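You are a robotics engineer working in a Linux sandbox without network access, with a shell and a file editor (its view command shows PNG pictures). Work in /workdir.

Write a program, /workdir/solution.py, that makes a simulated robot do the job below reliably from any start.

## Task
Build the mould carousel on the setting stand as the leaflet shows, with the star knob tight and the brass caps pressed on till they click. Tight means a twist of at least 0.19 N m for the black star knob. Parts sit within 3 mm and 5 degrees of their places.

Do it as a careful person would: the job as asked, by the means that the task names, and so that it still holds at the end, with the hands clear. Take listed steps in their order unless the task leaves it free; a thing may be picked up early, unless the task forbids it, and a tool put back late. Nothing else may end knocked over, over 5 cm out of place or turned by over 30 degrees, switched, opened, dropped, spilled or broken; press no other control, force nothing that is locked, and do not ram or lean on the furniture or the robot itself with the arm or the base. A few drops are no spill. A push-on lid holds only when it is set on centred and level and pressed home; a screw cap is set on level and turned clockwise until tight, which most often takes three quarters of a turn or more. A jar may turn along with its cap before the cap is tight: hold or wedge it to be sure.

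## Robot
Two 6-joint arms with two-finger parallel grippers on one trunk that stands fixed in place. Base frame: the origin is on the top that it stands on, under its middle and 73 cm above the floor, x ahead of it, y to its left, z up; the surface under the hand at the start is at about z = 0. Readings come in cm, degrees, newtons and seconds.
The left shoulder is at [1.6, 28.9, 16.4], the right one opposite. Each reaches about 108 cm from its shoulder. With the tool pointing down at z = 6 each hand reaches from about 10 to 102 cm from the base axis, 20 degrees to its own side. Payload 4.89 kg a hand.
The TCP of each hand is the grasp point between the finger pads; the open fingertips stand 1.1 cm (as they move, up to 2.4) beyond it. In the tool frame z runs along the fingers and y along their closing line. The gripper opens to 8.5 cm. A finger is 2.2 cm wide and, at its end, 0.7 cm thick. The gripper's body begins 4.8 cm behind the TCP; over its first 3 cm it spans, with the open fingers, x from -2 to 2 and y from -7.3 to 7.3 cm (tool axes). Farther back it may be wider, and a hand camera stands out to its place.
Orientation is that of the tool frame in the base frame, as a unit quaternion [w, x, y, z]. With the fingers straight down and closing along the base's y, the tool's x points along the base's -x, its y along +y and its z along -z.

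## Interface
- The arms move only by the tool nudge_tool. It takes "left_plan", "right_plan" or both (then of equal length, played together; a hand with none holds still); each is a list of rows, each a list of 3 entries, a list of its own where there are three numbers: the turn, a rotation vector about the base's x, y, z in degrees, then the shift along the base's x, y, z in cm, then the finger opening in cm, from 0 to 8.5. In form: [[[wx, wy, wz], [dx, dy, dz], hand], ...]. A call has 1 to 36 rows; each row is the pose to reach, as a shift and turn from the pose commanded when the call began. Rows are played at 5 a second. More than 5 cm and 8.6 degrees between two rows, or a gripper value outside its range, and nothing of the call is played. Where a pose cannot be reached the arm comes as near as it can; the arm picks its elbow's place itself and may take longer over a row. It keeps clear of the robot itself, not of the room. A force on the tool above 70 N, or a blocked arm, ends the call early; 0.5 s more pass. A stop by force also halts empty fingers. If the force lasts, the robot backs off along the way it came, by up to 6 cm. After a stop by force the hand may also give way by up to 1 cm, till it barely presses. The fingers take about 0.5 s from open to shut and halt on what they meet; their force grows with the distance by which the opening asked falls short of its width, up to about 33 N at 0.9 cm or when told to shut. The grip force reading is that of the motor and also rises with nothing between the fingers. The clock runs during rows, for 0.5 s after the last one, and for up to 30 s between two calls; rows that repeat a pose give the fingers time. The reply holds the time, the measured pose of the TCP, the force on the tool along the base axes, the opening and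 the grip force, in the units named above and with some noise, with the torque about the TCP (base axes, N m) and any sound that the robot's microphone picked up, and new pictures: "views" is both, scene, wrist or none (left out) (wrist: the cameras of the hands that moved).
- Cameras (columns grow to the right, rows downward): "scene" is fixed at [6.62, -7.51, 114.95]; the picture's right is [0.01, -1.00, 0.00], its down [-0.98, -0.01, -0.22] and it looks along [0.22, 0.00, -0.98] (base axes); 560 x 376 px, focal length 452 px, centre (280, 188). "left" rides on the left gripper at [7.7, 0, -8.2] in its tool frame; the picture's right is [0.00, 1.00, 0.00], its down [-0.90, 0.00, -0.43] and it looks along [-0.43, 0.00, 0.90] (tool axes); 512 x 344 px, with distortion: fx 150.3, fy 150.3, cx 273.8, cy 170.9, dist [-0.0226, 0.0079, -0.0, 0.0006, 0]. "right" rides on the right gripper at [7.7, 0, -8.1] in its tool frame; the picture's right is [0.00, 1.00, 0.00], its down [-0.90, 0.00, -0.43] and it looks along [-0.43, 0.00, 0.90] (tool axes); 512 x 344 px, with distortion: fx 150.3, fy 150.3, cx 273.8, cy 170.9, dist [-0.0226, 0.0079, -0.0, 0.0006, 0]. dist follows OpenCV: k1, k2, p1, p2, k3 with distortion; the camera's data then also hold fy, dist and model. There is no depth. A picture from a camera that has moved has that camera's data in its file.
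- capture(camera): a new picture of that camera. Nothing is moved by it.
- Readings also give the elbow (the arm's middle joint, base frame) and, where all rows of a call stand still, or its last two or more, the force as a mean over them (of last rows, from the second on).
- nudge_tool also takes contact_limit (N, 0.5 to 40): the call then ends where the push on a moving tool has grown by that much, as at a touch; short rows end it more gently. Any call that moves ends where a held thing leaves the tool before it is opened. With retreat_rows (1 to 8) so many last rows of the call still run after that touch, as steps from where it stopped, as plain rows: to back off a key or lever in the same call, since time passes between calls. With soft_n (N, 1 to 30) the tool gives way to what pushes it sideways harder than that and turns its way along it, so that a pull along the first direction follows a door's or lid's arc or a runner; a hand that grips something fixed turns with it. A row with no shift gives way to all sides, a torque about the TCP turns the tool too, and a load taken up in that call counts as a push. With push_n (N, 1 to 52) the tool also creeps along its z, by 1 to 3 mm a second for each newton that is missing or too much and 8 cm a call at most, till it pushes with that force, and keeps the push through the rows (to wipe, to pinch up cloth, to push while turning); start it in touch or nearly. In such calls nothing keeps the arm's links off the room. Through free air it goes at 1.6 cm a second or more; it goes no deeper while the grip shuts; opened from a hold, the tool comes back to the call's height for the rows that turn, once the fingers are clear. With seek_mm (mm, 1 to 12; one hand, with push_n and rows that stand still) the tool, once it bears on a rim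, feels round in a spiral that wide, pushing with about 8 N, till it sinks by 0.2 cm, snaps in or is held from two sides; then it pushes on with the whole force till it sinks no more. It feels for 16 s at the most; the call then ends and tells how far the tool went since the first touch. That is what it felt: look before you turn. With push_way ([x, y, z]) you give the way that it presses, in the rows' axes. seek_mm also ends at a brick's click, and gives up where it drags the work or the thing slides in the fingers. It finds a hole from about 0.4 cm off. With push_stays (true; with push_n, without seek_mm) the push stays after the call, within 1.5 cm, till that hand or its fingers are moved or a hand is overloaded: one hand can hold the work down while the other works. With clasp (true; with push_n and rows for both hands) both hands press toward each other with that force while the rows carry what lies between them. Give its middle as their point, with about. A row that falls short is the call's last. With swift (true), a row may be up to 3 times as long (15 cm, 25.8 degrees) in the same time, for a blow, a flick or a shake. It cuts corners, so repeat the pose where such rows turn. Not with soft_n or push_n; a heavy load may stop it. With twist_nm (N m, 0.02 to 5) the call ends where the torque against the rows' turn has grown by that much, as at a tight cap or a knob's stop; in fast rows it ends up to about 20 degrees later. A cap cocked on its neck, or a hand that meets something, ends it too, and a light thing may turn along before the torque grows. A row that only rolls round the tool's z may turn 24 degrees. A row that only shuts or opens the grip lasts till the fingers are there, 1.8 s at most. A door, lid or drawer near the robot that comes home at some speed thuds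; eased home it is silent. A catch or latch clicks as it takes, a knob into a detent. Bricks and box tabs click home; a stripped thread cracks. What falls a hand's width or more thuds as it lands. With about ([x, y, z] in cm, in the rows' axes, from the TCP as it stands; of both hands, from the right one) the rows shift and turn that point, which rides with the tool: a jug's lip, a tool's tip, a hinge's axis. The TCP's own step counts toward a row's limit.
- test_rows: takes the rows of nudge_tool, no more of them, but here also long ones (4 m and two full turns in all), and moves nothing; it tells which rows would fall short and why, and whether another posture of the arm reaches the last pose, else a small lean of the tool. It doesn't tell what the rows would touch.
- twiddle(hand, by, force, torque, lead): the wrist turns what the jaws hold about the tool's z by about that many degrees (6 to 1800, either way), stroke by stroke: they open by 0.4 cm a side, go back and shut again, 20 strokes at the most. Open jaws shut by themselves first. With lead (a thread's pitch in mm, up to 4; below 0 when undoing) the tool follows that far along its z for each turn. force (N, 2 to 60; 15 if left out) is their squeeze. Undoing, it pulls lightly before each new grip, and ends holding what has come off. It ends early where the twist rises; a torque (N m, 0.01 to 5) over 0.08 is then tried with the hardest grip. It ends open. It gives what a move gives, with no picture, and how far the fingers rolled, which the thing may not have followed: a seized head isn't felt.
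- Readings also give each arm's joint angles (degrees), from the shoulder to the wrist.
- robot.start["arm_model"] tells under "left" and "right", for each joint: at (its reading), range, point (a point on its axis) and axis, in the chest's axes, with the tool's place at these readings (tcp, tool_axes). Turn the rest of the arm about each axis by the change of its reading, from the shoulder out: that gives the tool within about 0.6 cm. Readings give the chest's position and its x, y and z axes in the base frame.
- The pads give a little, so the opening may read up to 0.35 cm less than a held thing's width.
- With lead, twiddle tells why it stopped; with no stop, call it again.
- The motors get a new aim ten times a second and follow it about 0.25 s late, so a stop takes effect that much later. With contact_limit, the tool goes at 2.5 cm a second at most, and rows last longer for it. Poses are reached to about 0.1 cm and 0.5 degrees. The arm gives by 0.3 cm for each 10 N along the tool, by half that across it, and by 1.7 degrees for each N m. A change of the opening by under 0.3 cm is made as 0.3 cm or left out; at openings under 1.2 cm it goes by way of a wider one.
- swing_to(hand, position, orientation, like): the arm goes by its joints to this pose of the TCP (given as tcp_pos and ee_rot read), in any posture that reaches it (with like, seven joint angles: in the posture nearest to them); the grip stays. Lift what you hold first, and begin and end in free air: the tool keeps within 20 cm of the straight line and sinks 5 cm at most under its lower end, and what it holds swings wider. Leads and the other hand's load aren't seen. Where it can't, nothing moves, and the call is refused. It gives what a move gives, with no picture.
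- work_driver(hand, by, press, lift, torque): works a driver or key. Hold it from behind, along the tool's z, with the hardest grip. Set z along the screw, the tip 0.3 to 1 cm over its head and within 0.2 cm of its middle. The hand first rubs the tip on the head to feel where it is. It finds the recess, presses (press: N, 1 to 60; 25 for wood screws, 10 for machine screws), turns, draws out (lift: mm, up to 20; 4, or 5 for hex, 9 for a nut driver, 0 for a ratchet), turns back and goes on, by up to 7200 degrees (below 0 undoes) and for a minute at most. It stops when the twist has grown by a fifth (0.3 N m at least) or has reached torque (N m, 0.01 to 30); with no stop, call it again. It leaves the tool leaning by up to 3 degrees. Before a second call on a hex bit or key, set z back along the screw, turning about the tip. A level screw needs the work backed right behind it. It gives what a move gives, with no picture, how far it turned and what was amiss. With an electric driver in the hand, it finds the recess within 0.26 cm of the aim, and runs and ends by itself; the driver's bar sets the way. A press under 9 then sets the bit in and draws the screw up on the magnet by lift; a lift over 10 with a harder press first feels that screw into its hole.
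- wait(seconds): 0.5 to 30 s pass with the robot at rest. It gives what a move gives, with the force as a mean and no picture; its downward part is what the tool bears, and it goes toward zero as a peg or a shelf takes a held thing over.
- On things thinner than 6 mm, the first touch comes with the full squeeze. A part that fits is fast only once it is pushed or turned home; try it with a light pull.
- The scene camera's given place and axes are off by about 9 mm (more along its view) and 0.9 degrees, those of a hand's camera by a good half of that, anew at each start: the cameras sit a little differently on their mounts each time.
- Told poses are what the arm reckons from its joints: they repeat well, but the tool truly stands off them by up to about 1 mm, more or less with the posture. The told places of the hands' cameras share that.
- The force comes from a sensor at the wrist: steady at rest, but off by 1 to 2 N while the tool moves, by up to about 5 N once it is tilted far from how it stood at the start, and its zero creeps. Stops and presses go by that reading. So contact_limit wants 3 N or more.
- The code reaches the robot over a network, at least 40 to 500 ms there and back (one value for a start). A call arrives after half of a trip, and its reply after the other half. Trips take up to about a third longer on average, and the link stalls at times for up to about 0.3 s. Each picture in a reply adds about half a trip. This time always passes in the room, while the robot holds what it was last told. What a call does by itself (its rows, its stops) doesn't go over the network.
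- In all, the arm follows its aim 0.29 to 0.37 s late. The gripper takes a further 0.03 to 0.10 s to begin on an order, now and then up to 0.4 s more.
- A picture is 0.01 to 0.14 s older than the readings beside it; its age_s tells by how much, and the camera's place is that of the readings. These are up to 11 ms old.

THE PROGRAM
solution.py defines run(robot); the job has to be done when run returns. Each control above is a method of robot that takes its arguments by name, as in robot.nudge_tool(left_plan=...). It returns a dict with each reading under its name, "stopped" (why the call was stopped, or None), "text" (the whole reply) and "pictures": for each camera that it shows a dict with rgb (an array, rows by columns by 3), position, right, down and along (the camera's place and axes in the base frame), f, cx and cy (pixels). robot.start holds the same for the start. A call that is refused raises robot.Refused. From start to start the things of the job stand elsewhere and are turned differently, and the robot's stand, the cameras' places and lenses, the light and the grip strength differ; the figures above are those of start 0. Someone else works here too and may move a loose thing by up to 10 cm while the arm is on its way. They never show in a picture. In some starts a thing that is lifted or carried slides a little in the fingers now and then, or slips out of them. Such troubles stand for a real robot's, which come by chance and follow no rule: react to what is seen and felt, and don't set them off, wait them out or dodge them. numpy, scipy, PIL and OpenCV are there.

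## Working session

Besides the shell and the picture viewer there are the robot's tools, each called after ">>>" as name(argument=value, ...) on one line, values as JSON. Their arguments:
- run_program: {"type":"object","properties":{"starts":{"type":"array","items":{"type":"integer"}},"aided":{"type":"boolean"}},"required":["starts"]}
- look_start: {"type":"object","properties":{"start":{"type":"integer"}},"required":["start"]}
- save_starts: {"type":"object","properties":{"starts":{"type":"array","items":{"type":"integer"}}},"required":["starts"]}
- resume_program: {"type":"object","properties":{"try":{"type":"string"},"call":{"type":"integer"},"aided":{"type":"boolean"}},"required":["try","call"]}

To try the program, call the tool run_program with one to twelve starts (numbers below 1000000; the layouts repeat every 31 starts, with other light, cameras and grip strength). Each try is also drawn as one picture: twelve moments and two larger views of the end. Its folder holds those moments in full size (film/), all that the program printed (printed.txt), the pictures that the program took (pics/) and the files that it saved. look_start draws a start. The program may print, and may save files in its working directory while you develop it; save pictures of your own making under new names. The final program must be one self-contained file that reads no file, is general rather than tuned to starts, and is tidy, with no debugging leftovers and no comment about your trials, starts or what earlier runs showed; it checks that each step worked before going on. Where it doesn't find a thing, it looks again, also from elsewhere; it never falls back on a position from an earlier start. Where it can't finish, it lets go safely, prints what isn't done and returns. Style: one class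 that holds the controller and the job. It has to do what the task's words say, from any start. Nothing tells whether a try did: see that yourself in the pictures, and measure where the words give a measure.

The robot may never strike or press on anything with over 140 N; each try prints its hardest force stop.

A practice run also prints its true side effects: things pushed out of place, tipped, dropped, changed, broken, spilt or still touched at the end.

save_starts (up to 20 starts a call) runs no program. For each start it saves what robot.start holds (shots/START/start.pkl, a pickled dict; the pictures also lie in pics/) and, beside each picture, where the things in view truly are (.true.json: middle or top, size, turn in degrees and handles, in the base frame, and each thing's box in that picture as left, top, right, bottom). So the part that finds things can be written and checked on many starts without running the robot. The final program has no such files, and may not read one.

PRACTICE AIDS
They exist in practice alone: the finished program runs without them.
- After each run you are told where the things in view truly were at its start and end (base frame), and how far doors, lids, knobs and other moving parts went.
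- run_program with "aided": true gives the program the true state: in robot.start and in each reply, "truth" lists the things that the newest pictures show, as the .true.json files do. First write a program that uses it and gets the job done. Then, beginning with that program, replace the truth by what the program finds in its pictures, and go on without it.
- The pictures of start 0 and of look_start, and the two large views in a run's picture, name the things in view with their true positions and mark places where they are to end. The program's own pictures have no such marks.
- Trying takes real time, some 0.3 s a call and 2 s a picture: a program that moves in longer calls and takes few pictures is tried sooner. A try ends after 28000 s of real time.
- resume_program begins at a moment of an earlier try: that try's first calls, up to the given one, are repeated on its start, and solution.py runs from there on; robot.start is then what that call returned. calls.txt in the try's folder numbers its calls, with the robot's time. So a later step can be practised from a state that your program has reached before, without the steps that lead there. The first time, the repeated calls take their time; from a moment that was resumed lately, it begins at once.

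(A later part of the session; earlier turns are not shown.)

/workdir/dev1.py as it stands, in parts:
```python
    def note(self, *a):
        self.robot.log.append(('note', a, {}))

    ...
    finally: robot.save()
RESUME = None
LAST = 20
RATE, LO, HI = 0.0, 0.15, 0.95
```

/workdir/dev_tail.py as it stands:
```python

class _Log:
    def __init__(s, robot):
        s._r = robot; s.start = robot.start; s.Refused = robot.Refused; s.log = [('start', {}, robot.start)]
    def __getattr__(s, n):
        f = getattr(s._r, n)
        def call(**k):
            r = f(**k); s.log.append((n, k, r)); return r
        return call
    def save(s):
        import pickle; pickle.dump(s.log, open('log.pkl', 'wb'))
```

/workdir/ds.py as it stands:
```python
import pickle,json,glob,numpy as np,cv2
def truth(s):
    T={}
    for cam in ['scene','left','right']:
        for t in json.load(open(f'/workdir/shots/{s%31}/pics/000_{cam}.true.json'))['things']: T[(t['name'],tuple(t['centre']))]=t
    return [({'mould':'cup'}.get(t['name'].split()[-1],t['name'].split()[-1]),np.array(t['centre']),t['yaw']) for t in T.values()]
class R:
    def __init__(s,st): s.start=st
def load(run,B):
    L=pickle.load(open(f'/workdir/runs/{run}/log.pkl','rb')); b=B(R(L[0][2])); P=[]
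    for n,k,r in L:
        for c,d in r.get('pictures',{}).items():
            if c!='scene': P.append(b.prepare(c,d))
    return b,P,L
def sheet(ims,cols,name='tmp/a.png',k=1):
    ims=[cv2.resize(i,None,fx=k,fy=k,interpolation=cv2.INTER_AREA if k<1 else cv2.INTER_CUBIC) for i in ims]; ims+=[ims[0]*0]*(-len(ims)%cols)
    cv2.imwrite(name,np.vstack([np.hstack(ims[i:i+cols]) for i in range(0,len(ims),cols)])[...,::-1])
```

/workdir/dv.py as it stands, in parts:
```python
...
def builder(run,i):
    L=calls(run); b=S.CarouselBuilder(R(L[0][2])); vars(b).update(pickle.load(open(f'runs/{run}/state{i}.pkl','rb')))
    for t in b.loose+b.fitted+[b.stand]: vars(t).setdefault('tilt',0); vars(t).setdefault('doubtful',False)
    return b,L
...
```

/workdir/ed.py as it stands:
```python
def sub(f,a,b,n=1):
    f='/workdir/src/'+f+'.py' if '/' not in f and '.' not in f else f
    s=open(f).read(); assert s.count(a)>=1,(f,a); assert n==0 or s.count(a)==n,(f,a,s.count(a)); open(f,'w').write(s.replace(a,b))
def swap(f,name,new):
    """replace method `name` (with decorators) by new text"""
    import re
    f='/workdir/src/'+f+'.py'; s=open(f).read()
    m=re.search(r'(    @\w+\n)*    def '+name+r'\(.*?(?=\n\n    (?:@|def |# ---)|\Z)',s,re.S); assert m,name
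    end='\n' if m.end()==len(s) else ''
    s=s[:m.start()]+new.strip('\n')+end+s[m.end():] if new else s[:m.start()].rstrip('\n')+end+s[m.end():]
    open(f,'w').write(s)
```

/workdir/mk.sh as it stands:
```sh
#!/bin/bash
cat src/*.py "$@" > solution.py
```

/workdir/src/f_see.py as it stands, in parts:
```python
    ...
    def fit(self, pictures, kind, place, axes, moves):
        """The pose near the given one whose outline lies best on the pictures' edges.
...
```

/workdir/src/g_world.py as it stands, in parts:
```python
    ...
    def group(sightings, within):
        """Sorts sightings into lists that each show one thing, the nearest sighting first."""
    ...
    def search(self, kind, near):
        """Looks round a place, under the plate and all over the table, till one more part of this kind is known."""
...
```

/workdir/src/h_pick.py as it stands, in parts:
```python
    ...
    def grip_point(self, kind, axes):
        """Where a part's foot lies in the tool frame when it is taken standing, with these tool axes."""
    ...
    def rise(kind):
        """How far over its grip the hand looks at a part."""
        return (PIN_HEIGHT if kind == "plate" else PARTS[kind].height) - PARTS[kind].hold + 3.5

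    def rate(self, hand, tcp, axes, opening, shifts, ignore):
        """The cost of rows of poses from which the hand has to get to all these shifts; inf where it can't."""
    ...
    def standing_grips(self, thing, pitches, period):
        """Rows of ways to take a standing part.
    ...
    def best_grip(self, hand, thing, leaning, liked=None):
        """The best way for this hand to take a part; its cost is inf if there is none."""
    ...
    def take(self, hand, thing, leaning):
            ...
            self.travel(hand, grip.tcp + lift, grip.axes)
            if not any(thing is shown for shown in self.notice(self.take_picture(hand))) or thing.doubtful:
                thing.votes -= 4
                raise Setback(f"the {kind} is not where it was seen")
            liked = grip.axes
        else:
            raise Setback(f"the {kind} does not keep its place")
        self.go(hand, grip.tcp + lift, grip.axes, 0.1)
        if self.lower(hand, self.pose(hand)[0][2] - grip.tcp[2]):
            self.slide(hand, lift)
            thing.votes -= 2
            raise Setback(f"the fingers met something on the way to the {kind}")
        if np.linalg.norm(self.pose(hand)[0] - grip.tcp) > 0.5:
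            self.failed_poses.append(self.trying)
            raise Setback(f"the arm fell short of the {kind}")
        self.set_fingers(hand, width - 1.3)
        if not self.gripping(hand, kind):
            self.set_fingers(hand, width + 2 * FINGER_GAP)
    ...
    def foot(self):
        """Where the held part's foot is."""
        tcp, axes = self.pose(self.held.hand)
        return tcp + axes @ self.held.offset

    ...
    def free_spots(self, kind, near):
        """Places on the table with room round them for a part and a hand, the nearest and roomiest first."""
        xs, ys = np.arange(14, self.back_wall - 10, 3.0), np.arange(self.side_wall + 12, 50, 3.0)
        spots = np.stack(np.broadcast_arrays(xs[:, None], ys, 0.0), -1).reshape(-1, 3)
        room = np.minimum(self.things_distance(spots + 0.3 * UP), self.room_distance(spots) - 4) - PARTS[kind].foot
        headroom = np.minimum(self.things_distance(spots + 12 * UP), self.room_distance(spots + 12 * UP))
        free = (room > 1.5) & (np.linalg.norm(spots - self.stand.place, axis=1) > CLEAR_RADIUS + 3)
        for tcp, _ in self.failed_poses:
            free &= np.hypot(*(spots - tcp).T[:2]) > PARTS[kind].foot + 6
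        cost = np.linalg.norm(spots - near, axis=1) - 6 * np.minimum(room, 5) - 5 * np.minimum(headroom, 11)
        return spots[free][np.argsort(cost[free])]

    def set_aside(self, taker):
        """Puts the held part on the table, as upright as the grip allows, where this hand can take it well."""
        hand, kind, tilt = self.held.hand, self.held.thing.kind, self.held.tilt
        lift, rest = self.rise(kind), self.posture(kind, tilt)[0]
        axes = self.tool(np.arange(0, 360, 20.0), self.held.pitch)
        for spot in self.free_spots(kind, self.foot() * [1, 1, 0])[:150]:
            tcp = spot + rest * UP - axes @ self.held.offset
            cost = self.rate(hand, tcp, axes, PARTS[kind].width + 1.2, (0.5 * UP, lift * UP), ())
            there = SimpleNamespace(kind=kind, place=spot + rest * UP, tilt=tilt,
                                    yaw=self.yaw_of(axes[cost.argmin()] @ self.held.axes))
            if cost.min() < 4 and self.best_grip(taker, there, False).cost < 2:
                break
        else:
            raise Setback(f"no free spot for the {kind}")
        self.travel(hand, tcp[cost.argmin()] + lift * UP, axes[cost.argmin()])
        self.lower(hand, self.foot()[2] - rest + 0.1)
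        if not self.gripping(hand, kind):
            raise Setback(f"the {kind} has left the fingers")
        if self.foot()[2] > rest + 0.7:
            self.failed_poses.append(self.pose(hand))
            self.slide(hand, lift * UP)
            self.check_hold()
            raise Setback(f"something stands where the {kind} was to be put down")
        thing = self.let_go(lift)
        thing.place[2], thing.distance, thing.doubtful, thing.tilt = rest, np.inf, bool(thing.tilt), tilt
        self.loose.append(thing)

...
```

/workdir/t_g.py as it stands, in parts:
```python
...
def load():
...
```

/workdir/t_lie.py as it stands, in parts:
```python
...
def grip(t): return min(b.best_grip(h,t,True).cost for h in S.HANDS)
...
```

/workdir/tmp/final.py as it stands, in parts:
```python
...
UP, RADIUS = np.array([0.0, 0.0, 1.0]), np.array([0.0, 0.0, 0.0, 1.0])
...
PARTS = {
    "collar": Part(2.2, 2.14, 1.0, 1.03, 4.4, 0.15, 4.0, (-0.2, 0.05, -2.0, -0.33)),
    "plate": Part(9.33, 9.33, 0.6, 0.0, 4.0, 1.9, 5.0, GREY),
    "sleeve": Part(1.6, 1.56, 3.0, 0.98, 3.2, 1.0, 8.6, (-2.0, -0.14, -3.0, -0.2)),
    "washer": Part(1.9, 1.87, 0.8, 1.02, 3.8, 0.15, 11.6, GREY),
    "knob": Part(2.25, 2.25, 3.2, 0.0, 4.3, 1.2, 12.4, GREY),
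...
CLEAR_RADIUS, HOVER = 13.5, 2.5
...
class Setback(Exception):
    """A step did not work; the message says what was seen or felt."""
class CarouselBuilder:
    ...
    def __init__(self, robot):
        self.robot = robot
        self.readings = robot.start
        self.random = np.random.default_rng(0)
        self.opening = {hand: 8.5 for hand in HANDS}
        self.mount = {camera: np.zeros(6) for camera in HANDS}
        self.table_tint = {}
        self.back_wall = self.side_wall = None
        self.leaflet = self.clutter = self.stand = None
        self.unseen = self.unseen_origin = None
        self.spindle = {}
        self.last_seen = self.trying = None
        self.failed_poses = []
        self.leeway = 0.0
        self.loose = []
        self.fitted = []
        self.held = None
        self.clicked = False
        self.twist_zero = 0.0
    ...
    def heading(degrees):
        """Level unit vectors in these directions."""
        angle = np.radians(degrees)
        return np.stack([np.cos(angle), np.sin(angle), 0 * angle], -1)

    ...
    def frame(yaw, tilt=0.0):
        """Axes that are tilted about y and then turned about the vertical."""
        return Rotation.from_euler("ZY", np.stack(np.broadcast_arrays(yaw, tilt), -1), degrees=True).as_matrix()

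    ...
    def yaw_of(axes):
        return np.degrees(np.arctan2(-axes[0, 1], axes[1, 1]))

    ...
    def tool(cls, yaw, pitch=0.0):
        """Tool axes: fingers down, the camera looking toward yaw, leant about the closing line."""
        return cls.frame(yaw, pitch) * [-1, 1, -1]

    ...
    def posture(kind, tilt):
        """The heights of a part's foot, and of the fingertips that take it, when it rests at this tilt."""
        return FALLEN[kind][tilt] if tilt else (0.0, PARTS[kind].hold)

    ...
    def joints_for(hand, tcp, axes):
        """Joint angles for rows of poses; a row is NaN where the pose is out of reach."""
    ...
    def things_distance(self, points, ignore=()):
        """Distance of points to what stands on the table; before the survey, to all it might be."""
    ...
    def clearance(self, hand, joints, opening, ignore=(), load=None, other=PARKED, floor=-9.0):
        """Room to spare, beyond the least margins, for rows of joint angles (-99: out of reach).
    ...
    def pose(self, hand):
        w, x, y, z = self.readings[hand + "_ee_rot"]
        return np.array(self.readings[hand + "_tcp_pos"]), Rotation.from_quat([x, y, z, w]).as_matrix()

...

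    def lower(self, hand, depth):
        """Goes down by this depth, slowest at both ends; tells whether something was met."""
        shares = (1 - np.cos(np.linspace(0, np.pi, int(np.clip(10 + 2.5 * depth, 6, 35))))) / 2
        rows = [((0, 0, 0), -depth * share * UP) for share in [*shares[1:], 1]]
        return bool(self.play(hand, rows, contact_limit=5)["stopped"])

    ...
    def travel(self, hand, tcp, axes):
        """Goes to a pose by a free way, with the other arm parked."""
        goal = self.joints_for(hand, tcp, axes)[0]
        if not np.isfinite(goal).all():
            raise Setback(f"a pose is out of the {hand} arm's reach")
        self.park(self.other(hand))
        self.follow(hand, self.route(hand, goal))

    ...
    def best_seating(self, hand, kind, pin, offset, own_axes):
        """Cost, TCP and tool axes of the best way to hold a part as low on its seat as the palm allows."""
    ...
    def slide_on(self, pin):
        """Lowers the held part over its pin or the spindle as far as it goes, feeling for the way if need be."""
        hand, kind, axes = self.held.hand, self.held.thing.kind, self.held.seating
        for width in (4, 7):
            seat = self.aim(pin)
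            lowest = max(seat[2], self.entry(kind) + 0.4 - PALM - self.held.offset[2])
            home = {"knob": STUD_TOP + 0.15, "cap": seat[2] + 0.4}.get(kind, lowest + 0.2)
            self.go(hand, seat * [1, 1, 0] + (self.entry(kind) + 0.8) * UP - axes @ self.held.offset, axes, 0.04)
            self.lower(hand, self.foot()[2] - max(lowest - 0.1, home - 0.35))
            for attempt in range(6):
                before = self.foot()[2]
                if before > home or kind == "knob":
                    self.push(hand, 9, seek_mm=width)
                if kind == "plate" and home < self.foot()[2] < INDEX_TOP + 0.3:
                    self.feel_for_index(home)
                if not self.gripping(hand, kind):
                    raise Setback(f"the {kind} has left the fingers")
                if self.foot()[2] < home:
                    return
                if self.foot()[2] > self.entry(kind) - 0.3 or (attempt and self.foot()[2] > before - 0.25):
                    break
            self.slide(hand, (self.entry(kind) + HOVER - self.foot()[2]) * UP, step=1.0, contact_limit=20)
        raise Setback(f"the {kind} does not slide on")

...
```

```bash
cd /workdir && cat > tmp/q.py <<'E'
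import pickle,glob,re,numpy as np
np.set_printoptions(precision=2,suppress=True,linewidth=200)
for run in sorted(glob.glob('runs/025*')+glob.glob('runs/028*')+glob.glob('runs/030*')):
    L=pickle.load(open(run+'/log.pkl','rb')); c=0; step=None; o=[]
    for n,k,r in L:
        if n=='step': step=k[1][0]
        elif n=='note':
            if step=='collar' and k[0] in('down','seek'): o.append(f'{k[0]} {k[1]}')
        elif n!='start':
            c+=1
            if r.get('stopped') and 'passed its limit' in r['stopped']: o.append(f"FORCE {step} #{c} "+re.search(r'hardest at \d+',r['text']).group(0)+str({a:v for a,v in k.items() if not a.endswith('plan') and a!='views'}))
    print(run[5:],*o)
E
python3 tmp/q.py; cat dv.py; ls runs | grep -E 'start(24|55)$'
```

```text
025_start63 down [0.   0.05 7.96] seek [-0.06 -0.01  1.95]
025_start64 down [-0.03 -0.03  2.31]
025_start65 down [-0.05  0.01  2.26]
025_start66 down [-0.05 -0.    8.06] seek [-0.12  0.03  1.87]
025_start67 down [-0.05  0.01  2.24]
025_start68 down [-0.04  0.01  2.34]
025_start69 down [-0.01  0.01  8.08] seek [-0.14 -0.08  1.99]
025_start70 down [-0.    0.04  2.22]
025_start71 down [ 0.03 -0.06  5.61] seek [ 0.04 -0.15  1.98]
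025_start83 down [0.04 0.07 7.89] seek [-0.03  0.1   2.11]
025_start84 down [ 0.01 -0.06  2.32]
025_start85 down [-0.02 -0.05  2.27]
028_start72 down [ 0.04 -0.03  2.25]
028_start73 down [0.02 0.04 7.89] seek [-0.02  0.13  2.02]
028_start74 down [ 0.04 -0.03  7.98] seek [ 0.11 -0.05  1.93]
028_start75 down [-0.05 -0.02  7.97] seek [-0.09 -0.05  1.74]
028_start76 down [-0.05  0.    7.87] seek [-0.1  -0.04  1.98]
028_start77 down [ 0.03 -0.03  2.26]
028_start78 down [ 0.05 -0.03  7.93] seek [ 0.01 -0.07  2.01]
028_start79 down [ 0.02 -0.02  2.27]
028_start80 down [ 0.05 -0.05  2.13]
028_start81 down [ 0.05 -0.03  8.01] seek [ 0.06 -0.18  2.  ]
028_start82 down [-0.   -0.06  6.64] seek [-0.01 -0.04  2.01]
028_start98 down [-0.   -0.03  2.28]
030_start103 down [ 0.02 -0.03  2.29]
030_start107 down [-0.01 -0.08  2.28]
030_start113 down [0.04 0.05 8.07] seek [0.01 0.17 2.01]
030_start116 down [-0.   -0.1   5.41] FORCE collar #55 hardest at 70{'push_n': 9, 'seek_mm': 4} seek [-0.19 -0.    1.83]
030_start86 down [-0.    0.05  5.84] seek [-0.03  0.14  1.97]
030_start87 down [ 0.04 -0.05  7.89] seek [ 0.08 -0.13  1.95]
030_start88 down [ 0.03 -0.01  8.02] seek [-0.06  0.09  1.93]
030_start89 down [0.02 0.02 2.24]
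030_start90 down [0.05 0.03 2.32]
030_start91 down [-0.01 -0.04  5.69] seek [ 0.02 -0.1   1.96]
030_start92 down [-0.05  0.01  2.25]
030_start93 down [-0.02  0.04  2.29]
# helpers: builder with state from a run, pictures by call number
from ds import *
import solution as S
from types import SimpleNamespace as NS
np.set_printoptions(precision=2,suppress=True,linewidth=200)
def calls(run): return [x for x in pickle.load(open(f'runs/{run}/log.pkl','rb')) if x[0] not in('note','step')]
def builder(run,i):
    L=calls(run); b=S.CarouselBuilder(R(L[0][2])); vars(b).update(pickle.load(open(f'runs/{run}/state{i}.pkl','rb')))
    for t in b.loose+b.fitted+[b.stand]: vars(t).setdefault('tilt',0); vars(t).setdefault('doubtful',False)
    return b,L
def pic(b,L,i):
    j=i
    while L[j][0]=='capture': j-=1
    b.readings=L[j][2]; (c,d),=L[i][2]['pictures'].items(); return b.prepare(c,d)
def crop(b,p,point,s,size=260,gamma=.7,pts=()):
    c=b.project(p,np.array(point,float)); M=np.array([[2*s/size,0,c[0]-s],[0,2*s/size,c[1]-s]])
    im=cv2.warpAffine((255*(p.rgb/255.)**gamma).astype(np.uint8),M,(size,size),flags=cv2.INTER_CUBIC|cv2.WARP_INVERSE_MAP)
    for u in pts: cv2.circle(im,tuple(((u-c+s)*size/2/s).astype(int).tolist()),1,(255,0,255))
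    return im
def tests(self,picture,thing):
    kind, part, place, axes = thing.kind, S.PARTS[thing.kind], thing.place, self.frame(thing.yaw, thing.tilt)
    edges = self.trace(picture, kind, place, axes)
    pixels, normals = edges.pixels[edges.silhouette], edges.normals[edges.silhouette]
    if not len(pixels): return 'unseen'
    colour = self.coloured(picture, kind)
    band = max(2.8, 0.3 * picture.focal[0] / np.linalg.norm(place - self.camera_pose(picture)[0]))
    face, around = self.project(picture, self.face(thing)), pixels + band * normals
    bright = picture.tone.mean(2)
    shade = np.log(np.median(self.sample(bright, pixels - 1.5 * normals)) / np.median(self.sample(bright, pixels + 2 * band * normals)))
    middle = self.project(picture, place + part.height * S.UP + 0.1 * self.heading(S.FIFTHS))
    hole = np.log(np.median(self.sample(bright, face)) / self.sample(bright, middle).mean())
    d=dict(share=edges.share,face=self.sample(colour, face).mean(),inner=self.sample(colour, pixels - 1.5 * normals).mean(),table=self.sample(picture.table, around).mean(),carr=self.sample(colour, around).mean(),edge=np.median(self.edge_strength(picture, pixels, normals)),shade=shade,hole=hole,g=np.median(self.sample(picture.green,face)),b=np.median(self.sample(picture.blue,face)),lev=np.median(self.sample(picture.rgb[...,1],face)))
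    if kind=='knob' and not thing.tilt: d['lobed']=self.match(picture, kind, place, axes, S.TOP_EDGE) - self.match(picture, kind, place, self.frame(thing.yaw + 30), S.TOP_EDGE)
    return ' '.join(f'{k}={v:.2f}' for k,v in d.items())
def show(b,p,t,s=45):
    e=b.trace(p,t.kind,t.place,b.frame(t.yaw,t.tilt)); return crop(b,p,t.place+S.UP*.5,s,pts=e.pixels[::2])
023_start24
```

```bash
cd /workdir && python3 - <<'E'
import pickle
for run,i in(('030_start116',55),('030_start86',None),('030_start87',None)):
    L=[x for x in pickle.load(open(f'runs/{run}/log.pkl','rb')) if x[0] not in('note','step')]
    if i is None: i=next(j for j,x in enumerate(L) if 'seek_mm' in x[1])
    print(run,L[i-1][2]['time'],[l for l in L[i][2]['text'].split('\n') if not l.startswith(('left','chest','head','right_j','right j','right_el'))])
E
cat > tmp/q.py <<'E'
import sys; sys.path.insert(0,'/workdir')
from dv import *
b,L=builder('030_start86',1); b.readings=L[66][2]
p=[t for t in b.loose if t.kind=='plate'][0]; print(p.place,p.yaw)
for h in S.HANDS:
    for lean in (0,1):
        g=b.best_grip(h,p,lean); print(h,lean,g.cost,getattr(g,'pitch',None))
    up=b.tool(0.); print('fit',b.best_seating(h,'plate',None,b.grip_point('plate',up),up.T)[0])
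    axes,feet,offsets,yaws,costs,tilts,pitches=b.standing_grips(p,[0],15)
    tcp=feet-np.einsum('nij,nj->ni',axes,offsets)
    for z in (0.2,4,8.6): print(z,b.clearance(h,b.joints_for(h,tcp+z*S.UP,axes),5.6,[p]))
b.loose=[t for t in b.loose if t is not p]
print(b.free_spots('plate',p.place))
E
python3 tmp/q.py
```

```text
030_start116 160.2 ['time: 176.3', 'right_tcp_pos: [35.4, -40.83, 8.38]', 'right_ee_rot: [0.017, 0.193, 0.981, -0.008]', 'right_ft_force: [-0.3, -0.3, -0.2]', 'right_mean force: [1.3, -1.09, 4.0]', 'right_torque: [0.01, -0.08, 0.01]', 'right_gripper_width: 4.24', 'right_grip_force: 43.8', 'the right tool went since the first touch: [-0.3, 0.13, 0.01]', 'stops so far: 1, the hardest at 70 N', 'stopped in row 3 (right hand): the force on the tool passed its limit at 70 N (the readings are from after the stop); the commanded pose is now the measured one']
030_start86 199.1 ['time: 209.8', 'right_tcp_pos: [35.68, -40.92, 8.38]', 'right_ee_rot: [0.0, 0.191, 0.982, 0.002]', 'right_ft_force: [-0.1, 0.3, 0.2]', 'right_mean force: [-1.84, 2.24, 2.84]', 'right_torque: [0.0, 0.0, -0.02]', 'right_gripper_width: 4.36', 'right_grip_force: 31.2', 'the right tool went since the first touch: [-0.06, 0.11, 0.0]', 'stopped in row 3 (right hand): it sank and bears again, or is held from two sides; the commanded pose is now the measured one']
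030_start87 164.8 ['time: 179.9', 'right_tcp_pos: [35.67, -1.07, 8.34]', 'right_ee_rot: [0.001, -0.324, 0.946, -0.002]', 'right_ft_force: [0.6, 1.3, -0.1]', 'right_mean force: [3.21, -1.44, 2.41]', 'right_torque: [-0.04, -0.01, -0.02]', 'right_gripper_width: 4.28', 'right_grip_force: 29.8', 'the right tool went since the first touch: [0.03, -0.07, 0.0]', 'stopped in row 3 (right hand): it sank and bears again, or is held from two sides; the commanded pose is now the measured one']
[ 14.3  -17.46   0.  ] 37.008
left 0 inf None
left 1 1.6677302083809487 -15
fit inf
0.2 [ -7.3   -5.73 -99.    -3.58  -1.49  -1.49  -1.49  -2.7   -3.58  -3.28]
4 [ -7.98  -6.24 -99.    -4.31  -1.92  -1.19  -1.19  -3.34  -4.31  -3.64]
8.6 [ -5.26  -4.07 -99.    -3.7   -1.61  -0.07  -0.07  -2.8   -3.7   -2.01]
right 0 inf None
right 1 1.262370953707399 15
fit 0.5374733166109826
0.2 [ -1.19  -1.19  -1.19  -1.19  -1.19 -99.    -1.19  -1.19  -1.19  -1.19]
4 [  0.85   0.85   0.85   0.85   0.85 -99.     0.85   0.85   0.85   0.85]
8.6 [  3.21   4.54   4.54   4.54   4.54 -99.     4.54   4.24   4.54   4.54]
[[ 14.   -18.75   0.  ]
 [ 14.   -15.75   0.  ]
 [ 17.   -15.75   0.  ]
 [ 14.   -12.75   0.  ]
 [ 17.   -12.75   0.  ]
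 [ 17.   -18.75   0.  ]
 [ 20.   -15.75   0.  ]
 [ 14.    -9.75   0.  ]
 [ 20.   -18.75   0.  ]
 [ 23.   -18.75   0.  ]
 [ 23.   -15.75   0.  ]
 [ 26.   -18.75   0.  ]
 [ 26.   -15.75   0.  ]
 [ 20.   -12.75   0.  ]
 [ 29.   -18.75   0.  ]
 [ 29.   -15.75   0.  ]
 [ 32.   -18.75   0.  ]
 [ 32.   -15.75   0.  ]
 [ 14.    -6.75   0.  ]
 [ 17.    -9.75   0.  ]
 [ 23.   -12.75   0.  ]
 [ 32.   -21.75   0.  ]
 [ 35.   -18.75   0.  ]
 [ 35.   -21.75   0.  ]
 [ 35.   -12.75   0.  ]
 [ 35.   -15.75   0.  ]
 [ 32.   -12.75   0.  ]]
```

```bash
cd /workdir && f() { python3 lg.py $1 a $2 | sed 's/head pan.*\]//' | cut -c1-170; echo; }; f 030_start107 118:131; f 030_start91 150:163; f 030_start88 224:237; f 030_start107 300:330
```

```text
118 299s r nudg 4 {} [35.84 -0.94 19.03] [0.  0.  0.1] [-0.01 -0.02  0.02] 4.39 
  n seen sleeve right
  s 3 ('washer', None) 119
120 304s r nudg 15 {} [59.98 27.91  6.83] [-1.1 -0.2 -0.1] [-0.03 -0.16  0.05] 5.4 
122 306s r nudg 2 {} [59.7  28.07  6.75] [-0.6 -0.3  0.2] [ 0.02 -0.07  0.01] 5.4 
123 310s r nudg 20 {'contact_limit': 5} [59.74 28.02  2.66] [-0.8 -0.5  0.4] [ 0.06 -0.11  0.03] 5.4 
124 313s r nudg 2 {} [59.8  28.13  3.32] [-0.8 -0.3  0.8] [ 0.05 -0.09  0.02] 2.45  2 : the held thing left the tool
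125 314s r nudg 2 {} [59.79 28.13  3.32] [-0.8 -0.6 -0.2] [ 0.06 -0.1   0.04] 5.44 
126 316s r nudg 3 {} [59.82 28.14  7.45] [-0.5 -0.5 -0.6] [ 0.03 -0.07  0.02] 5.44 
  n SETBACK the fingers did not close on the washer
127 321s r nudg 23 {} [59.26 28.28  6.89] [-1.5 -1.1 -0.7] [ 0.06 -0.22  0.09] 5.44 
128 323s r nudg 6 {} [59.64 28.14  6.8 ] [-1.8 -0.4 -0.4] [-0.04 -0.23  0.06] 5.44 
130 325s r nudg 2 {} [59.39 27.47  6.81] [-1.1 -0.6 -0.4] [-0.01 -0.12  0.06] 5.44 
131 330s r nudg 20 {'contact_limit': 5} [59.43 27.45  2.74] [-1.2 -0.9  0. ] [ 0.05 -0.1   0.09] 5.44 

150 343s r nudg 4 {} [35.68 -1.07 19.11] [-0.4  0.8 -0.1] [-0.11 -0.05 -0.01] 4.43 
  n seen sleeve right
  s 3 ('washer', None) 151
152 346s r nudg 12 {} [59.04 31.48  6.79] [ 0.9 -0.2 -1.1] [0.06 0.1  0.03] 5.44 
154 348s r nudg 2 {} [59.14 31.36  6.79] [ 0.6  0.1 -0.4] [-0.02  0.1   0.  ] 5.44 
155 353s r nudg 20 {'contact_limit': 5} [59.16 31.36  2.71] [ 0.5  0.4 -0.7] [-0.05  0.06  0.  ] 5.44 
156 355s r nudg 2 {} [59.22 31.47  3.26] [ 0.6 -0.7  8.3] [0.05 0.25 0.05] 2.52 
157 356s r nudg 2 {} [59.22 31.46  3.28] [ 0.3  0.1 -0.9] [-0.01  0.03  0.  ] 5.4 
158 358s r nudg 3 {} [59.13 31.38  6.81] [ 0.4 -0.1 -1.7] [0.05 0.05 0.  ] 5.4 
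  n SETBACK the fingers did not close on the washer
159 360s r nudg 7 {} [59.13 31.53  6.8 ] [-0.2  0.1 -0.2] [-0.01 -0.02 -0.04] 5.4 
161 362s r nudg 2 {} [58.93 32.16  6.82] [-0.2 -0.4 -1.1] [ 0.02 -0.08  0.  ] 5.4 
162 367s r nudg 20 {'contact_limit': 5} [58.94 32.18  2.62] [-0.3  0.3  0.6] [-0.05 -0.01 -0.01] 5.35 
163 368s r nudg 2 {} [58.93 32.19  2.64] [-0.5  0.7  0.8] [-0.06  0.   -0.02] 3.72 

  n seen washer left
  s 4 ('knob', None) 224
225 576s l nudg 9 {} [ 28.95 -26.73   8.87] [ 0.4  0.7 -0.3] [-0.08  0.06  0.01] 5.91 
227 578s l nudg 2 {} [ 29.07 -26.67   8.98] [ 0.1  0.4 -0.3] [-0.04  0.    0.02] 5.91 
228 584s l nudg 23 {'contact_limit': 5} [ 29.08 -26.67   3.43] [ 0.3  0.3 -0.1] [-0.04  0.06  0.03] 5.91 
229 585s l nudg 2 {} [ 29.08 -26.67   3.43] [0.3 0.4 0.1] [-0.04  0.06  0.03] 3.05 
230 587s l nudg 2 {} [ 29.08 -26.67   3.43] [0.4 0.5 0.1] [-0.05  0.06  0.03] 5.91 
231 588s l nudg 3 {} [ 29.07 -26.68   8.89] [ 0.2  0.2 -0.7] [-0.02  0.03 -0.01] 5.91 
  n SETBACK the fingers did not close on the knob
232 591s l nudg 9 {} [ 29.08 -26.68   8.9 ] [-0.1  0.4 -0.4] [-0.03 -0.02  0.  ] 5.91 
  n SETBACK the knob is not where it was seen
234 596s l nudg 17 {} [ 36.63 -28.05  11.74] [-0.2  0.6 -0.3] [-0.08 -0.02  0.01] 5.91 
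236 601s l nudg 17 {} [ 36.61 -28.06  11.7 ] [0.2 0.7 0. ] [-0.08  0.03  0.01] 5.91 

300 715s l nudg 2 {} [ 17.08 -14.9    6.54] [-0.3  0.7  0.8] [-0.11 -0.04  0.03] 6.84 
301 720s l nudg 20 {'contact_limit': 5} [ 17.09 -14.95   2.23] [-0.2  0.5  1.8] [-0.09 -0.02  0.05] 6.84 
302 722s l nudg 2 {} [ 17.11 -14.97   2.19] [0.1 0.2 3.1] [-0.11 -0.1   0.04] 5.11 
304 724s l nudg 4 {} [ 17.05 -14.92   6.42] [-0.7  0.6  0.4] [-0.11 -0.1   0.04] 5.11 
305 727s l nudg 14 {} [30.46  2.82 16.69] [-0.7  0.4  0.8] [-0.08 -0.09  0.04] 5.11 
306 729s l nudg 3 {} [30.45  2.81 16.69] [-0.5  0.5  0.3] [-0.1  -0.07  0.04] 5.11 
  n slip ring -0.08 [0.04 0.   2.19] 0.08
  n aim [ 0.06 -0.04  5.  ] 1.64
308 730s l nudg 2 {} [30.42  2.56 15.03] [-0.7  0.5  1.1] [-0.08 -0.1   0.06] 5.11 
309 732s l nudg 2 {} [30.31  2.54 14.99] [-0.4  1.   0.5] [-0.15 -0.05  0.05] 5.11 
310 733s l nudg 2 {} [30.42  2.56 15.  ] [-0.5  0.8  0.9] [-0.12 -0.09  0.04] 5.11 
311 734s l nudg 2 {} [30.34  2.42 14.98] [-0.4  0.8  0.6] [-0.13 -0.06  0.05] 5.11 
312 736s l nudg 28 {'contact_limit': 5} [30.43  2.45 14.18] [-0.5  0.4  1.6] [-0.07 -0.07  0.05] 5.11  8 : the force on the tool changed 
  n down [ 0.06 -0.09  6.39]
313 740s l nudg 3 {'push_n': 9, 'seek_mm': 4} [30.39  2.5  13.44] [1.7 0.2 3. ] [-0.15 -0.13  0.05] 5.04  touch: [-0.03, 0.03, -0.72]  3 : it sank and bears again
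  n seek [ 0.03 -0.03  5.65]
314 749s l nudg 3 {'push_n': 9, 'seek_mm': 4} [30.3   2.48 13.39] [1.8 1.5 2.8] [-0.13 -0.18  0.04] 5.04  touch: [-0.04, -0.03, -0.02]  3 : it sank and bears again
  n seek [-0.02 -0.06  5.6 ]
315 751s l nudg 5 {'contact_limit': 20} [30.22  2.47 16.64] [-0.3  0.1  0.1] [-0.04 -0.04  0.04] 5.04 
  n slip ring -0.03 [0.04 0.   2.19] 0.08
  n aim [ 0.06 -0.01  5.  ] 2.78
317 753s l nudg 2 {} [30.27  2.44 14.99] [-0.5  0.5  1.4] [-0.09 -0.07  0.04] 5.04 
318 756s l nudg 28 {'contact_limit': 5} [30.36  2.48 13.49] [0.4 0.7 1.2] [-0.1  -0.09  0.06] 5.04  10 : the force on the tool changed 
  n down [0.07 0.03 5.7 ]
319 766s l nudg 3 {'push_n': 9, 'seek_mm': 7} [30.36  2.55 13.39] [2.2 0.1 2.7] [-0.14 -0.11  0.05] 5.04  touch: [0.01, 0.06, -0.09]  3 : it sank and bears again
  n seek [0.11 0.07 5.6 ]
320 774s l nudg 3 {'push_n': 9, 'seek_mm': 7} [30.25  2.54 13.29] [ 2.5 -0.1  2.5] [-0.15 -0.1   0.05] 5.04  touch: [-0.05, 0.0, -0.06]  3 : it sank and bears again
  n seek [0.03 0.07 5.5 ]
321 776s l nudg 5 {'contact_limit': 20} [30.22  2.55 16.62] [-0.4  0.7 -0.1] [-0.1  -0.05  0.03] 5.04 
  n SETBACK the ring does not slide on
322 777s l nudg 3 {} [30.21  2.56 16.71] [-0.8  0.7 -0.3] [-0.11 -0.1   0.02] 5.04 
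323 781s l nudg 11 {} [23.04 12.21  6.5 ] [-0.3  0.6  1. ] [-0.11 -0.05  0.04] 5.04 
324 785s l nudg 21 {'contact_limit': 5} [23.12 12.16  2.68] [-0.5  0.2  1.2] [-0.04 -0.09  0.04] 5.04  17 : the force on the tool changed 
325 786s l nudg 2 {} [23.12 12.16  2.67] [-0.4  0.1  1. ] [-0.03 -0.06  0.03] 6.48 
326 788s l nudg 3 {} [23.07 12.21  6.93] [-0.6  0.2  0.5] [-0.05 -0.09  0.04] 6.48 
327 789s l nudg 2 {} [23.04 12.2   6.48] [-0.5  0.7  1.1] [-0.11 -0.08  0.04] 6.84 
329 791s l nudg 2 {} [23.14 12.21  6.46] [0.2 0.3 0.9] [-0.07  0.03  0.04] 6.88 
330 796s l nudg 20 {'contact_limit': 5} [23.17 12.19  2.25] [0.  0.6 1.2] [-0.11  0.    0.05] 6.84 
```

```bash
cd /workdir && cat > tmp/q.py <<'E'
import pickle,glob,re,numpy as np,collections
np.set_printoptions(precision=2,suppress=True,linewidth=200)
D=collections.defaultdict(list)
for run in sorted(glob.glob('runs/025*')+glob.glob('runs/028*')+glob.glob('runs/030*')):
    L=pickle.load(open(run+'/log.pkl','rb')); c=0; step=None; down=None; t=0
    for n,k,r in L:
        if n=='step': step=k[1][0]
        elif n=='note':
            if k[0] in('down','seek'): down=k[1][2]
        elif n not in('start','capture'):
            if 'seek_mm' in k:
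                m=re.search(r'first touch: \[(.*?)\]',r['text']); h='left' if 'left_plan' in k else 'right'
                D[step].append(f"{down:.1f}:{m and float(m.group(1).split(',')[2]):.1f}/{r['time']-t:.0f}s" if m else f'{down:.1f}:none')
            t=r['time']
for k,v in D.items(): print(k,len(v),*v[:60])
E
python3 tmp/q.py
```

```text
collar 18 8.0:0.0/16s 8.1:0.0/16s 8.1:-5.9/6s 5.6:0.0/23s 7.9:0.0/13s 7.9:0.0/9s 8.0:-6.0/6s 8.0:0.0/11s 7.9:0.0/8s 7.9:-5.8/6s 8.0:0.0/16s 6.6:0.0/9s 8.1:-5.9/7s 5.4:0.0/16s 5.8:0.0/11s 7.9:0.0/15s 8.0:0.0/18s 5.7:0.0/10s
plate 20 5.4:-0.0/15s 7.0:-0.0/10s 7.0:-0.0/25s 7.4:-7.4/8s 7.0:0.0/13s 6.2:0.0/17s 5.2:-0.0/15s 5.5:-0.0/16s 4.8:-0.0/19s 7.0:-5.1/7s 6.9:-0.1/16s 4.5:-0.0/14s 7.0:-0.1/21s 7.0:-0.0/16s 3.9:-0.0/8s 7.0:-6.9/7s 7.0:-5.6/10s 1.9:-0.0/6s 1.2:0.0/6s 2.8:-0.0/7s
knob 36 0.7:0.0/9s 0.8:-0.0/5s 0.8:-0.0/6s 0.7:-0.0/5s 0.7:0.0/18s 0.8:0.0/7s 0.8:-0.0/17s 0.8:0.0/6s 0.8:-0.1/18s 0.8:-0.0/5s 1.0:-0.0/6s 0.8:0.0/6s 0.8:-0.0/5s 0.8:-0.0/6s 0.7:-0.1/17s 0.6:0.0/6s 0.7:-0.0/5s 0.8:-0.1/18s 0.7:-0.1/17s 0.8:-0.1/5s 0.7:-0.1/18s 0.6:-0.0/5s 0.8:-0.0/5s 0.7:0.0/5s 0.8:0.0/6s 0.8:-0.0/6s 0.8:-0.1/6s 0.8:-0.1/6s 0.8:-0.0/5s 0.8:-0.1/17s 0.7:-0.0/6s 0.8:0.0/5s 0.7:-0.0/18s 0.8:-0.1/17s 0.8:-0.0/5s 0.8:-0.0/7s
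ring 58 3.5:-0.2/22s 6.1:0.0/11s 6.1:-0.2/23s 6.1:0.0/12s 6.2:-5.5/8s 5.5:-0.0/20s 6.2:0.1/9s 6.4:-6.4/9s 6.1:-0.1/17s 6.2:-0.1/22s 5.1:0.0/12s 6.4:-0.0/11s 6.2:none 5.6:-0.0/11s 3.5:-0.0/8s 4.1:-0.2/24s 6.3:-5.7/13s 6.2:none 0.3:-0.2/14s 6.3:-0.1/25s 6.3:-0.1/25s 6.2:-0.1/10s 6.2:-0.0/16s 6.2:-0.0/17s 6.4:-6.4/9s 6.4:-6.4/10s 6.2:0.0/18s 6.2:0.1/9s 6.4:-6.4/9s 6.2:-0.1/24s 6.2:-0.1/22s 6.1:-0.0/12s 6.2:-0.1/20s 6.3:none 6.4:-6.4/9s 6.1:-0.1/22s 6.2:none 6.4:-6.2/7s 6.4:-6.2/6s 6.1:-0.0/17s 6.4:-0.7/4s 5.6:-0.0/9s 5.7:-0.1/10s 5.6:-0.1/8s 6.2:-0.0/19s 6.3:none 0.7:-0.1/17s 6.1:0.0/12s 6.3:none 0.2:-0.0/6s 6.3:-6.3/7s 6.2:0.0/12s 6.1:0.0/12s 6.2:-0.0/11s 6.2:-0.1/18s 6.3:-0.2/17s 6.2:none 0.3:-0.2/8s
cap 18 0.4:0.0/8s 0.7:-0.6/3s 0.9:-0.9/5s 0.6:-0.6/2s 0.7:-0.2/18s 0.4:-0.1/9s 0.7:-0.1/11s 0.6:-0.1/16s 0.7:-0.1/7s 0.8:-0.1/8s 0.9:-0.8/4s 0.6:-0.2/16s 0.5:-0.5/3s 0.6:-0.1/6s 0.6:-0.1/18s 0.6:-0.1/7s 0.6:-0.1/15s 0.8:-0.6/3s
cup 24 2.3:-0.1/20s 5.2:0.0/14s 0.5:0.0/8s 0.6:0.0/6s 3.2:0.0/20s 1.0:0.0/18s 1.0:-0.0/9s 2.4:0.0/21s 4.0:-3.6/5s 2.8:-0.1/21s 5.5:-5.5/10s 2.3:0.0/9s 5.3:0.0/25s 3.0:-0.1/22s 2.7:0.0/10s 3.1:-3.0/6s 2.1:0.0/10s 1.7:0.0/9s 5.5:-5.5/8s 5.4:-0.0/17s 5.2:-5.3/6s 2.3:0.0/9s 2.5:-0.1/20s 2.9:0.0/10s
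sleeve 14 3.4:-0.0/10s 0.6:-0.0/7s 0.8:0.0/6s 3.3:0.0/10s 3.4:-0.0/11s 3.3:0.0/11s 3.3:-3.3/4s 3.6:-0.0/14s 0.3:0.0/6s 0.8:-0.0/9s 3.5:-3.3/6s 0.4:-0.0/6s 1.9:-0.1/8s 0.6:-0.2/9s
washer 4 0.4:0.0/7s 0.3:-0.0/5s 0.4:0.0/6s 0.4:-0.0/6s
```

```bash
cd /workdir && cat > tmp/p.py <<'E'
import sys; sys.path.insert(0,'/workdir')
from ed import *
sub('b_class','''        self.failed_poses = []
''','''        self.failed_poses, self.blocked_spots = [], []
''')
sub('d_move','''    def lower(self, hand, depth):
        """Goes down by this depth, slowest at both ends; tells whether something was met."""''','''    def lower(self, hand, depth, force=5):
        """Goes down by this depth, slowest at both ends; tells whether this force was met."""''')
sub('d_move','rows, contact_limit=5)["stopped"])','rows, contact_limit=force)["stopped"])')
sub('h_pick','''        if self.lower(hand, self.pose(hand)[0][2] - grip.tcp[2]):
''','''        if self.lower(hand, self.pose(hand)[0][2] - grip.tcp[2]) and self.pose(hand)[0][2] > grip.tcp[2] + 0.2:
''')
sub('h_pick','''        free = (room > 1.5) & (np.linalg.norm(spots - self.stand.place, axis=1) > CLEAR_RADIUS + 3)
        for tcp, _ in self.failed_poses:
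            free &= np.hypot(*(spots - tcp).T[:2]) > PARTS[kind].foot + 6
        cost = np.linalg.norm(spots - near, axis=1) - 6 * np.minimum(room, 5) - 5 * np.minimum(headroom, 11)
        return spots[free][np.argsort(cost[free])]
''','''        free = (room > 0.5) & (np.linalg.norm(spots - self.stand.place, axis=1) > CLEAR_RADIUS + 3)
        cost = (np.linalg.norm(spots - near, axis=1) - 6 * np.minimum(room, 5) - 5 * np.minimum(headroom, 11)
                + 60 * (room < 1.5))
        for blocked in self.blocked_spots:
            cost += 90 * (np.hypot(*(spots - blocked).T[:2]) < PARTS[kind].foot + 6)
        return spots[free][np.argsort(cost[free])]

    def best_landing(self, taker):
        """TCP and tool axes that put the held part on a free spot, if possible one where this hand can take it well."""
        hand, kind, tilt = self.held.hand, self.held.thing.kind, self.held.tilt
        axes, landings = self.tool(np.arange(0, 360, 20.0), self.held.pitch), []
        for spot in self.free_spots(kind, self.foot() * [1, 1, 0])[:150]:
            place = spot + self.posture(kind, tilt)[0] * UP
            tcp = place - axes @ self.held.offset
            cost = self.rate(hand, tcp, axes, PARTS[kind].width + 1.2, (0.5 * UP, self.rise(kind) * UP), ())
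            best = cost.argmin()
            if np.isfinite(cost[best]):
                there = SimpleNamespace(kind=kind, place=place, tilt=tilt, yaw=self.yaw_of(axes[best] @ self.held.axes))
                retaking = min(self.best_grip(taker, there, False).cost, 20)
                if cost[best] < 4 and retaking < 2:
                    return tcp[best], axes[best]
                landings.append((cost[best] + retaking, tcp[best], axes[best]))
        if not landings:
            raise Setback(f"no free spot for the {kind}")
        return min(landings, key=lambda landing: landing[0])[1:]
''')
sub('h_pick','''        axes = self.tool(np.arange(0, 360, 20.0), self.held.pitch)
        for spot in self.free_spots(kind, self.foot() * [1, 1, 0])[:150]:
            tcp = spot + rest * UP - axes @ self.held.offset
            cost = self.rate(hand, tcp, axes, PARTS[kind].width + 1.2, (0.5 * UP, lift * UP), ())
            there = SimpleNamespace(kind=kind, place=spot + rest * UP, tilt=tilt,
                                    yaw=self.yaw_of(axes[cost.argmin()] @ self.held.axes))
            if cost.min() < 4 and self.best_grip(taker, there, False).cost < 2:
                break
        else:
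            raise Setback(f"no free spot for the {kind}")
        self.travel(hand, tcp[cost.argmin()] + lift * UP, axes[cost.argmin()])
''','''        tcp, axes = self.best_landing(taker)
        self.travel(hand, tcp + lift * UP, axes)
''')
sub('h_pick','''            self.failed_poses.append(self.pose(hand))
''','''            self.blocked_spots.append(self.foot())
''')
sub('i_fit','''            self.lower(hand, self.foot()[2] - max(lowest - 0.1, home - 0.35))
            self.note("down", self.foot() - seat)
''','''            for force in (5, 10):
                if self.foot()[2] > home:
                    self.lower(hand, self.foot()[2] - max(lowest - 0.1, home - 0.35), force)
                    self.note("down", self.foot() - seat)
''')
E
python3 tmp/p.py && ./mk.sh dev1.py dev_tail.py && cat > tmp/q.py <<'E'
import sys; sys.path.insert(0,'/workdir')
from dv import *
import time,glob
# for every layout: the plate where it lay and at 10 cm shifts; is there a direct grip, or a leaning one with a landing?
seen=set()
for run in sorted(glob.glob('runs/030*')+glob.glob('runs/028*')+glob.glob('runs/025*'),reverse=True):
    n=int(run.split('start')[1])%31
    if n in seen: continue
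    seen.add(n)
    b,L=builder(run[5:],1); b.readings=L[-1][2]; b.failed_poses=[]; b.blocked_spots=[]
    p=[t for t in b.loose if t.kind=='plate'][0]; home=p.place.copy()
    b.loose=[t for t in b.loose if t is p or np.linalg.norm(t.place-b.stand.place)>S.CLEAR_RADIUS]
    up=b.tool(0.); fit={h:b.best_seating(h,'plate',None,b.grip_point('plate',up),up.T)[0] for h in S.HANDS}
    out=''
    for sh in [np.zeros(3)]+[r*b.heading(a) for r in (5,10) for a in range(0,360,45)]:
        p.place=home+sh
        if sh.any() and (b.things_distance(p.place+.3*S.UP,[p])<9.4 or np.hypot(*p.place[:2])<16 or min(np.hypot(p.place[0]-6,abs(p.place[1])-42),99)<19): out+=' '; continue
        if any(np.isfinite(b.best_grip(h,p,False).cost+fit[h]) for h in S.HANDS): out+='D'; continue
        c,h=min((b.best_grip(h,p,True).cost,h) for h in S.HANDS)
        if np.isinf(c): out+='#'; continue
        g=b.best_grip(h,p,True); keep=b.loose; b.loose=[t for t in keep if t is not p]
        b.held=NS(hand=h,thing=p,offset=g.offset,aside=0,axes=g.axes.T@b.frame(g.yaw),tilt=0,pitch=g.pitch,seating=None); b.foot=lambda:p.place
        taker=min(fit,key=fit.get)
        try:
            tcp,ax=b.best_landing(taker); t=NS(kind='plate',place=tcp+ax@g.offset,tilt=0,yaw=b.yaw_of(ax@b.held.axes))
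            out+='L' if np.isfinite(b.best_grip(taker,t,False).cost) else 'x'
        except S.Setback: out+='X'
        b.loose=keep; b.held=None
    print(n,home[:2].round(0),{h:round(float(v),1) for h,v in fit.items()},out,flush=True)
E
time python3 tmp/q.py
```

```text
0 [32. 21.] {'left': 0.6, 'right': 0.6} DDDDDDDDDDD DD   
30 [38. 24.] {'left': 0.6, 'right': 0.6} DDDDDDDDD D  DD D
29 [24. 14.] {'left': 0.6, 'right': 0.6} D DDDDD   DDLD   
28 [36. 25.] {'left': 0.6, 'right': 0.6} DDD DDDDD    DDD 
27 [34. 24.] {'left': 0.6, 'right': 0.6} DDD DDDDD    DD D
26 [37. 27.] {'left': 0.6, 'right': 0.6} DD   DDDD    DDDD
25 [33. 26.] {'left': 0.6, 'right': 0.6} D    DDDD    DDD 
24 [ 14. -17.] {'left': inf, 'right': 0.5} LDDDLLLLLDDD     
23 [ 33. -13.] {'left': inf, 'right': 0.5} DD   DDDD    DDDD
20 [ 29. -15.] {'left': inf, 'right': 0.5} D    DDD     DDD 
14 [19. 17.] {'left': 0.6, 'right': 0.6} DDDLLLDDDDDL   D 
10 [26. 10.] {'left': 0.6, 'right': 0.6} DDDDDD     DDDD  
5 [34. 19.] {'left': 0.6, 'right': 0.6} DDDDDDDDDD   DD D
19 [19. 10.] {'left': 0.5, 'right': 0.6} DDDDDDDDDDDDL    
18 [32.  4.] {'left': 0.5, 'right': 0.5} DDD DDDDDD   DD  
17 [29. 26.] {'left': 0.6, 'right': 0.6} DD   DDDDD   LDDD
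16 [34. 16.] {'left': 0.6, 'right': 0.6} DDDDDD   D  D    
15 [29. -5.] {'left': 0.5, 'right': 0.5} DDDDDD   DD DD   
13 [21. 10.] {'left': 0.5, 'right': 0.5} DD   DD DD       
12 [26. 26.] {'left': 0.6, 'right': 0.6} DD   DDDD    LDDD
11 [32. 14.] {'left': 0.5, 'right': 0.6} D D DDDD     DD  
22 [39. 25.] {'left': 0.6, 'right': 0.6} DDD  DDDD D  DDDD
21 [25. 15.] {'left': 0.5, 'right': 0.6} DDD DDDDDD  LDDDD
9 [32. 23.] {'left': 0.6, 'right': 0.6} DDDDDDDDDD   D  D
8 [22. 17.] {'left': 0.6, 'right': 0.6} DDDDLDDD DDD L   
7 [21. 24.] {'left': 0.6, 'right': 0.6} DDDD LLDDD    LDD
6 [ 17. -18.] {'left': 0.5, 'right': 0.4} DDDDDLLL  DD     
4 [30. 17.] {'left': 0.6, 'right': 0.6} D DDDD    D  D   
3 [23. 18.] {'left': 0.6, 'right': 0.6} DDDDDDD D DD     
2 [32. 25.] {'left': 0.6, 'right': 0.6} DDD DDDDD    D  D
1 [20. 19.] {'left': 0.6, 'right': 0.6} DDDLLLDDDDD   DD 
real	0m17.256s
user	0m16.319s
sys	0m0.599s
```

```bash
cd /workdir && python3 lg.py 030_start86 n | grep '^  s' | head -2; python3 lg.py 030_start116 n | grep '^  s' | head -2; ./mk.sh dev1.py dev_tail.py && sed -i 's/^RESUME = None/RESUME = ("030_start86",0)/; s/^LAST = 20/LAST = 6/' solution.py
```

```text
  s 0 ('collar', None) 38
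  s 1 ('plate', None) 66
  s 0 ('collar', None) 38
  s 1 ('plate', None) 58
```

>>> resume_program(try="030_start86", call=38)

```text
start 86: the program ran to its end; ended at 749 s after 252 calls; force stops 0; side effects: none; picture: runs/031_start86/film.png
truly, at the start (base frame, cm): bronze thrust collar middle [39.5, -13.7, 0.5], turned -8.0 degrees; carousel plate middle [14.4, -17.6, 3.5], turned 91.0 degrees; red spacer sleeve middle [26.1, -33.8, 1.5], turned -151.0 degrees; clamp washer middle [49.4, 0.3, 0.4], turned -17.0 degrees; blue seat ring middle [30.7, -61.3, 0.5], turned -176.0 degrees; nylon cup mould middle [18.5, -33.8, 2.3], turned -43.0 degrees; blue seat ring middle [13.1, -54.8, 0.5], turned 59.0 degrees; nylon cup mould middle [53.8, -76.9, 2.3], turned 14.0 degrees; blue seat ring middle [23.1, -45.6, 0.5], turned -160.0 degrees; nylon cup mould middle [40.2, -50.7, 2.3], turned 130.0 degrees; blue seat ring middle [28.9, -77.6, 0.5], turned 21.0 degrees; nylon cup mould middle [13.1, -82.7, 2.3], turned 62.0 degrees; blue seat ring middle [28.9, -85.9, 0.5], turned 168.0 degrees; nylon cup mould middle [44.8, -82.3, 2.3], turned -128.0 degrees; brass mould cap middle [32.9, -51.6, 0.7], turned -80.0 degrees; brass mould cap middle [15.3, -64.7, 0.7], turned 162.0 degrees
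truly, at the end (base frame, cm): bronze thrust collar middle [35.7, -41.0, 4.5], turned -63.0 degrees; carousel plate middle [35.7, -41.0, 8.5], turned -19.0 degrees; red spacer sleeve middle [35.7, -41.0, 10.1], turned 179.0 degrees; clamp washer middle [35.7, -41.0, 12.0], turned -95.0 degrees; blue seat ring middle [30.7, -61.3, 0.5], turned -176.0 degrees; nylon cup mould middle [18.5, -33.8, 2.3], turned -43.0 degrees; blue seat ring middle [13.1, -54.8, 0.5], turned 59.0 degrees; nylon cup mould middle [53.8, -76.9, 2.3], turned 14.0 degrees; blue seat ring middle [31.9, -12.8, 0.5], turned -111.0 degrees; nylon cup mould middle [23.1, -69.7, 2.3], turned 80.0 degrees; blue seat ring middle [37.6, -47.4, 6.1], turned 66.0 degrees; nylon cup mould middle [13.1, -82.7, 2.3], turned 62.0 degrees; blue seat ring middle [28.9, -85.9, 0.5], turned 168.0 degrees; nylon cup mould middle [44.8, -82.3, 2.3], turned -128.0 degrees; brass mould cap middle [41.0, -60.8, 0.7], turned -75.0 degrees; brass mould cap middle [15.3, -64.7, 0.7], turned 162.0 degrees
The carousel is built: the knob is tight and all five caps are pressed on.
```

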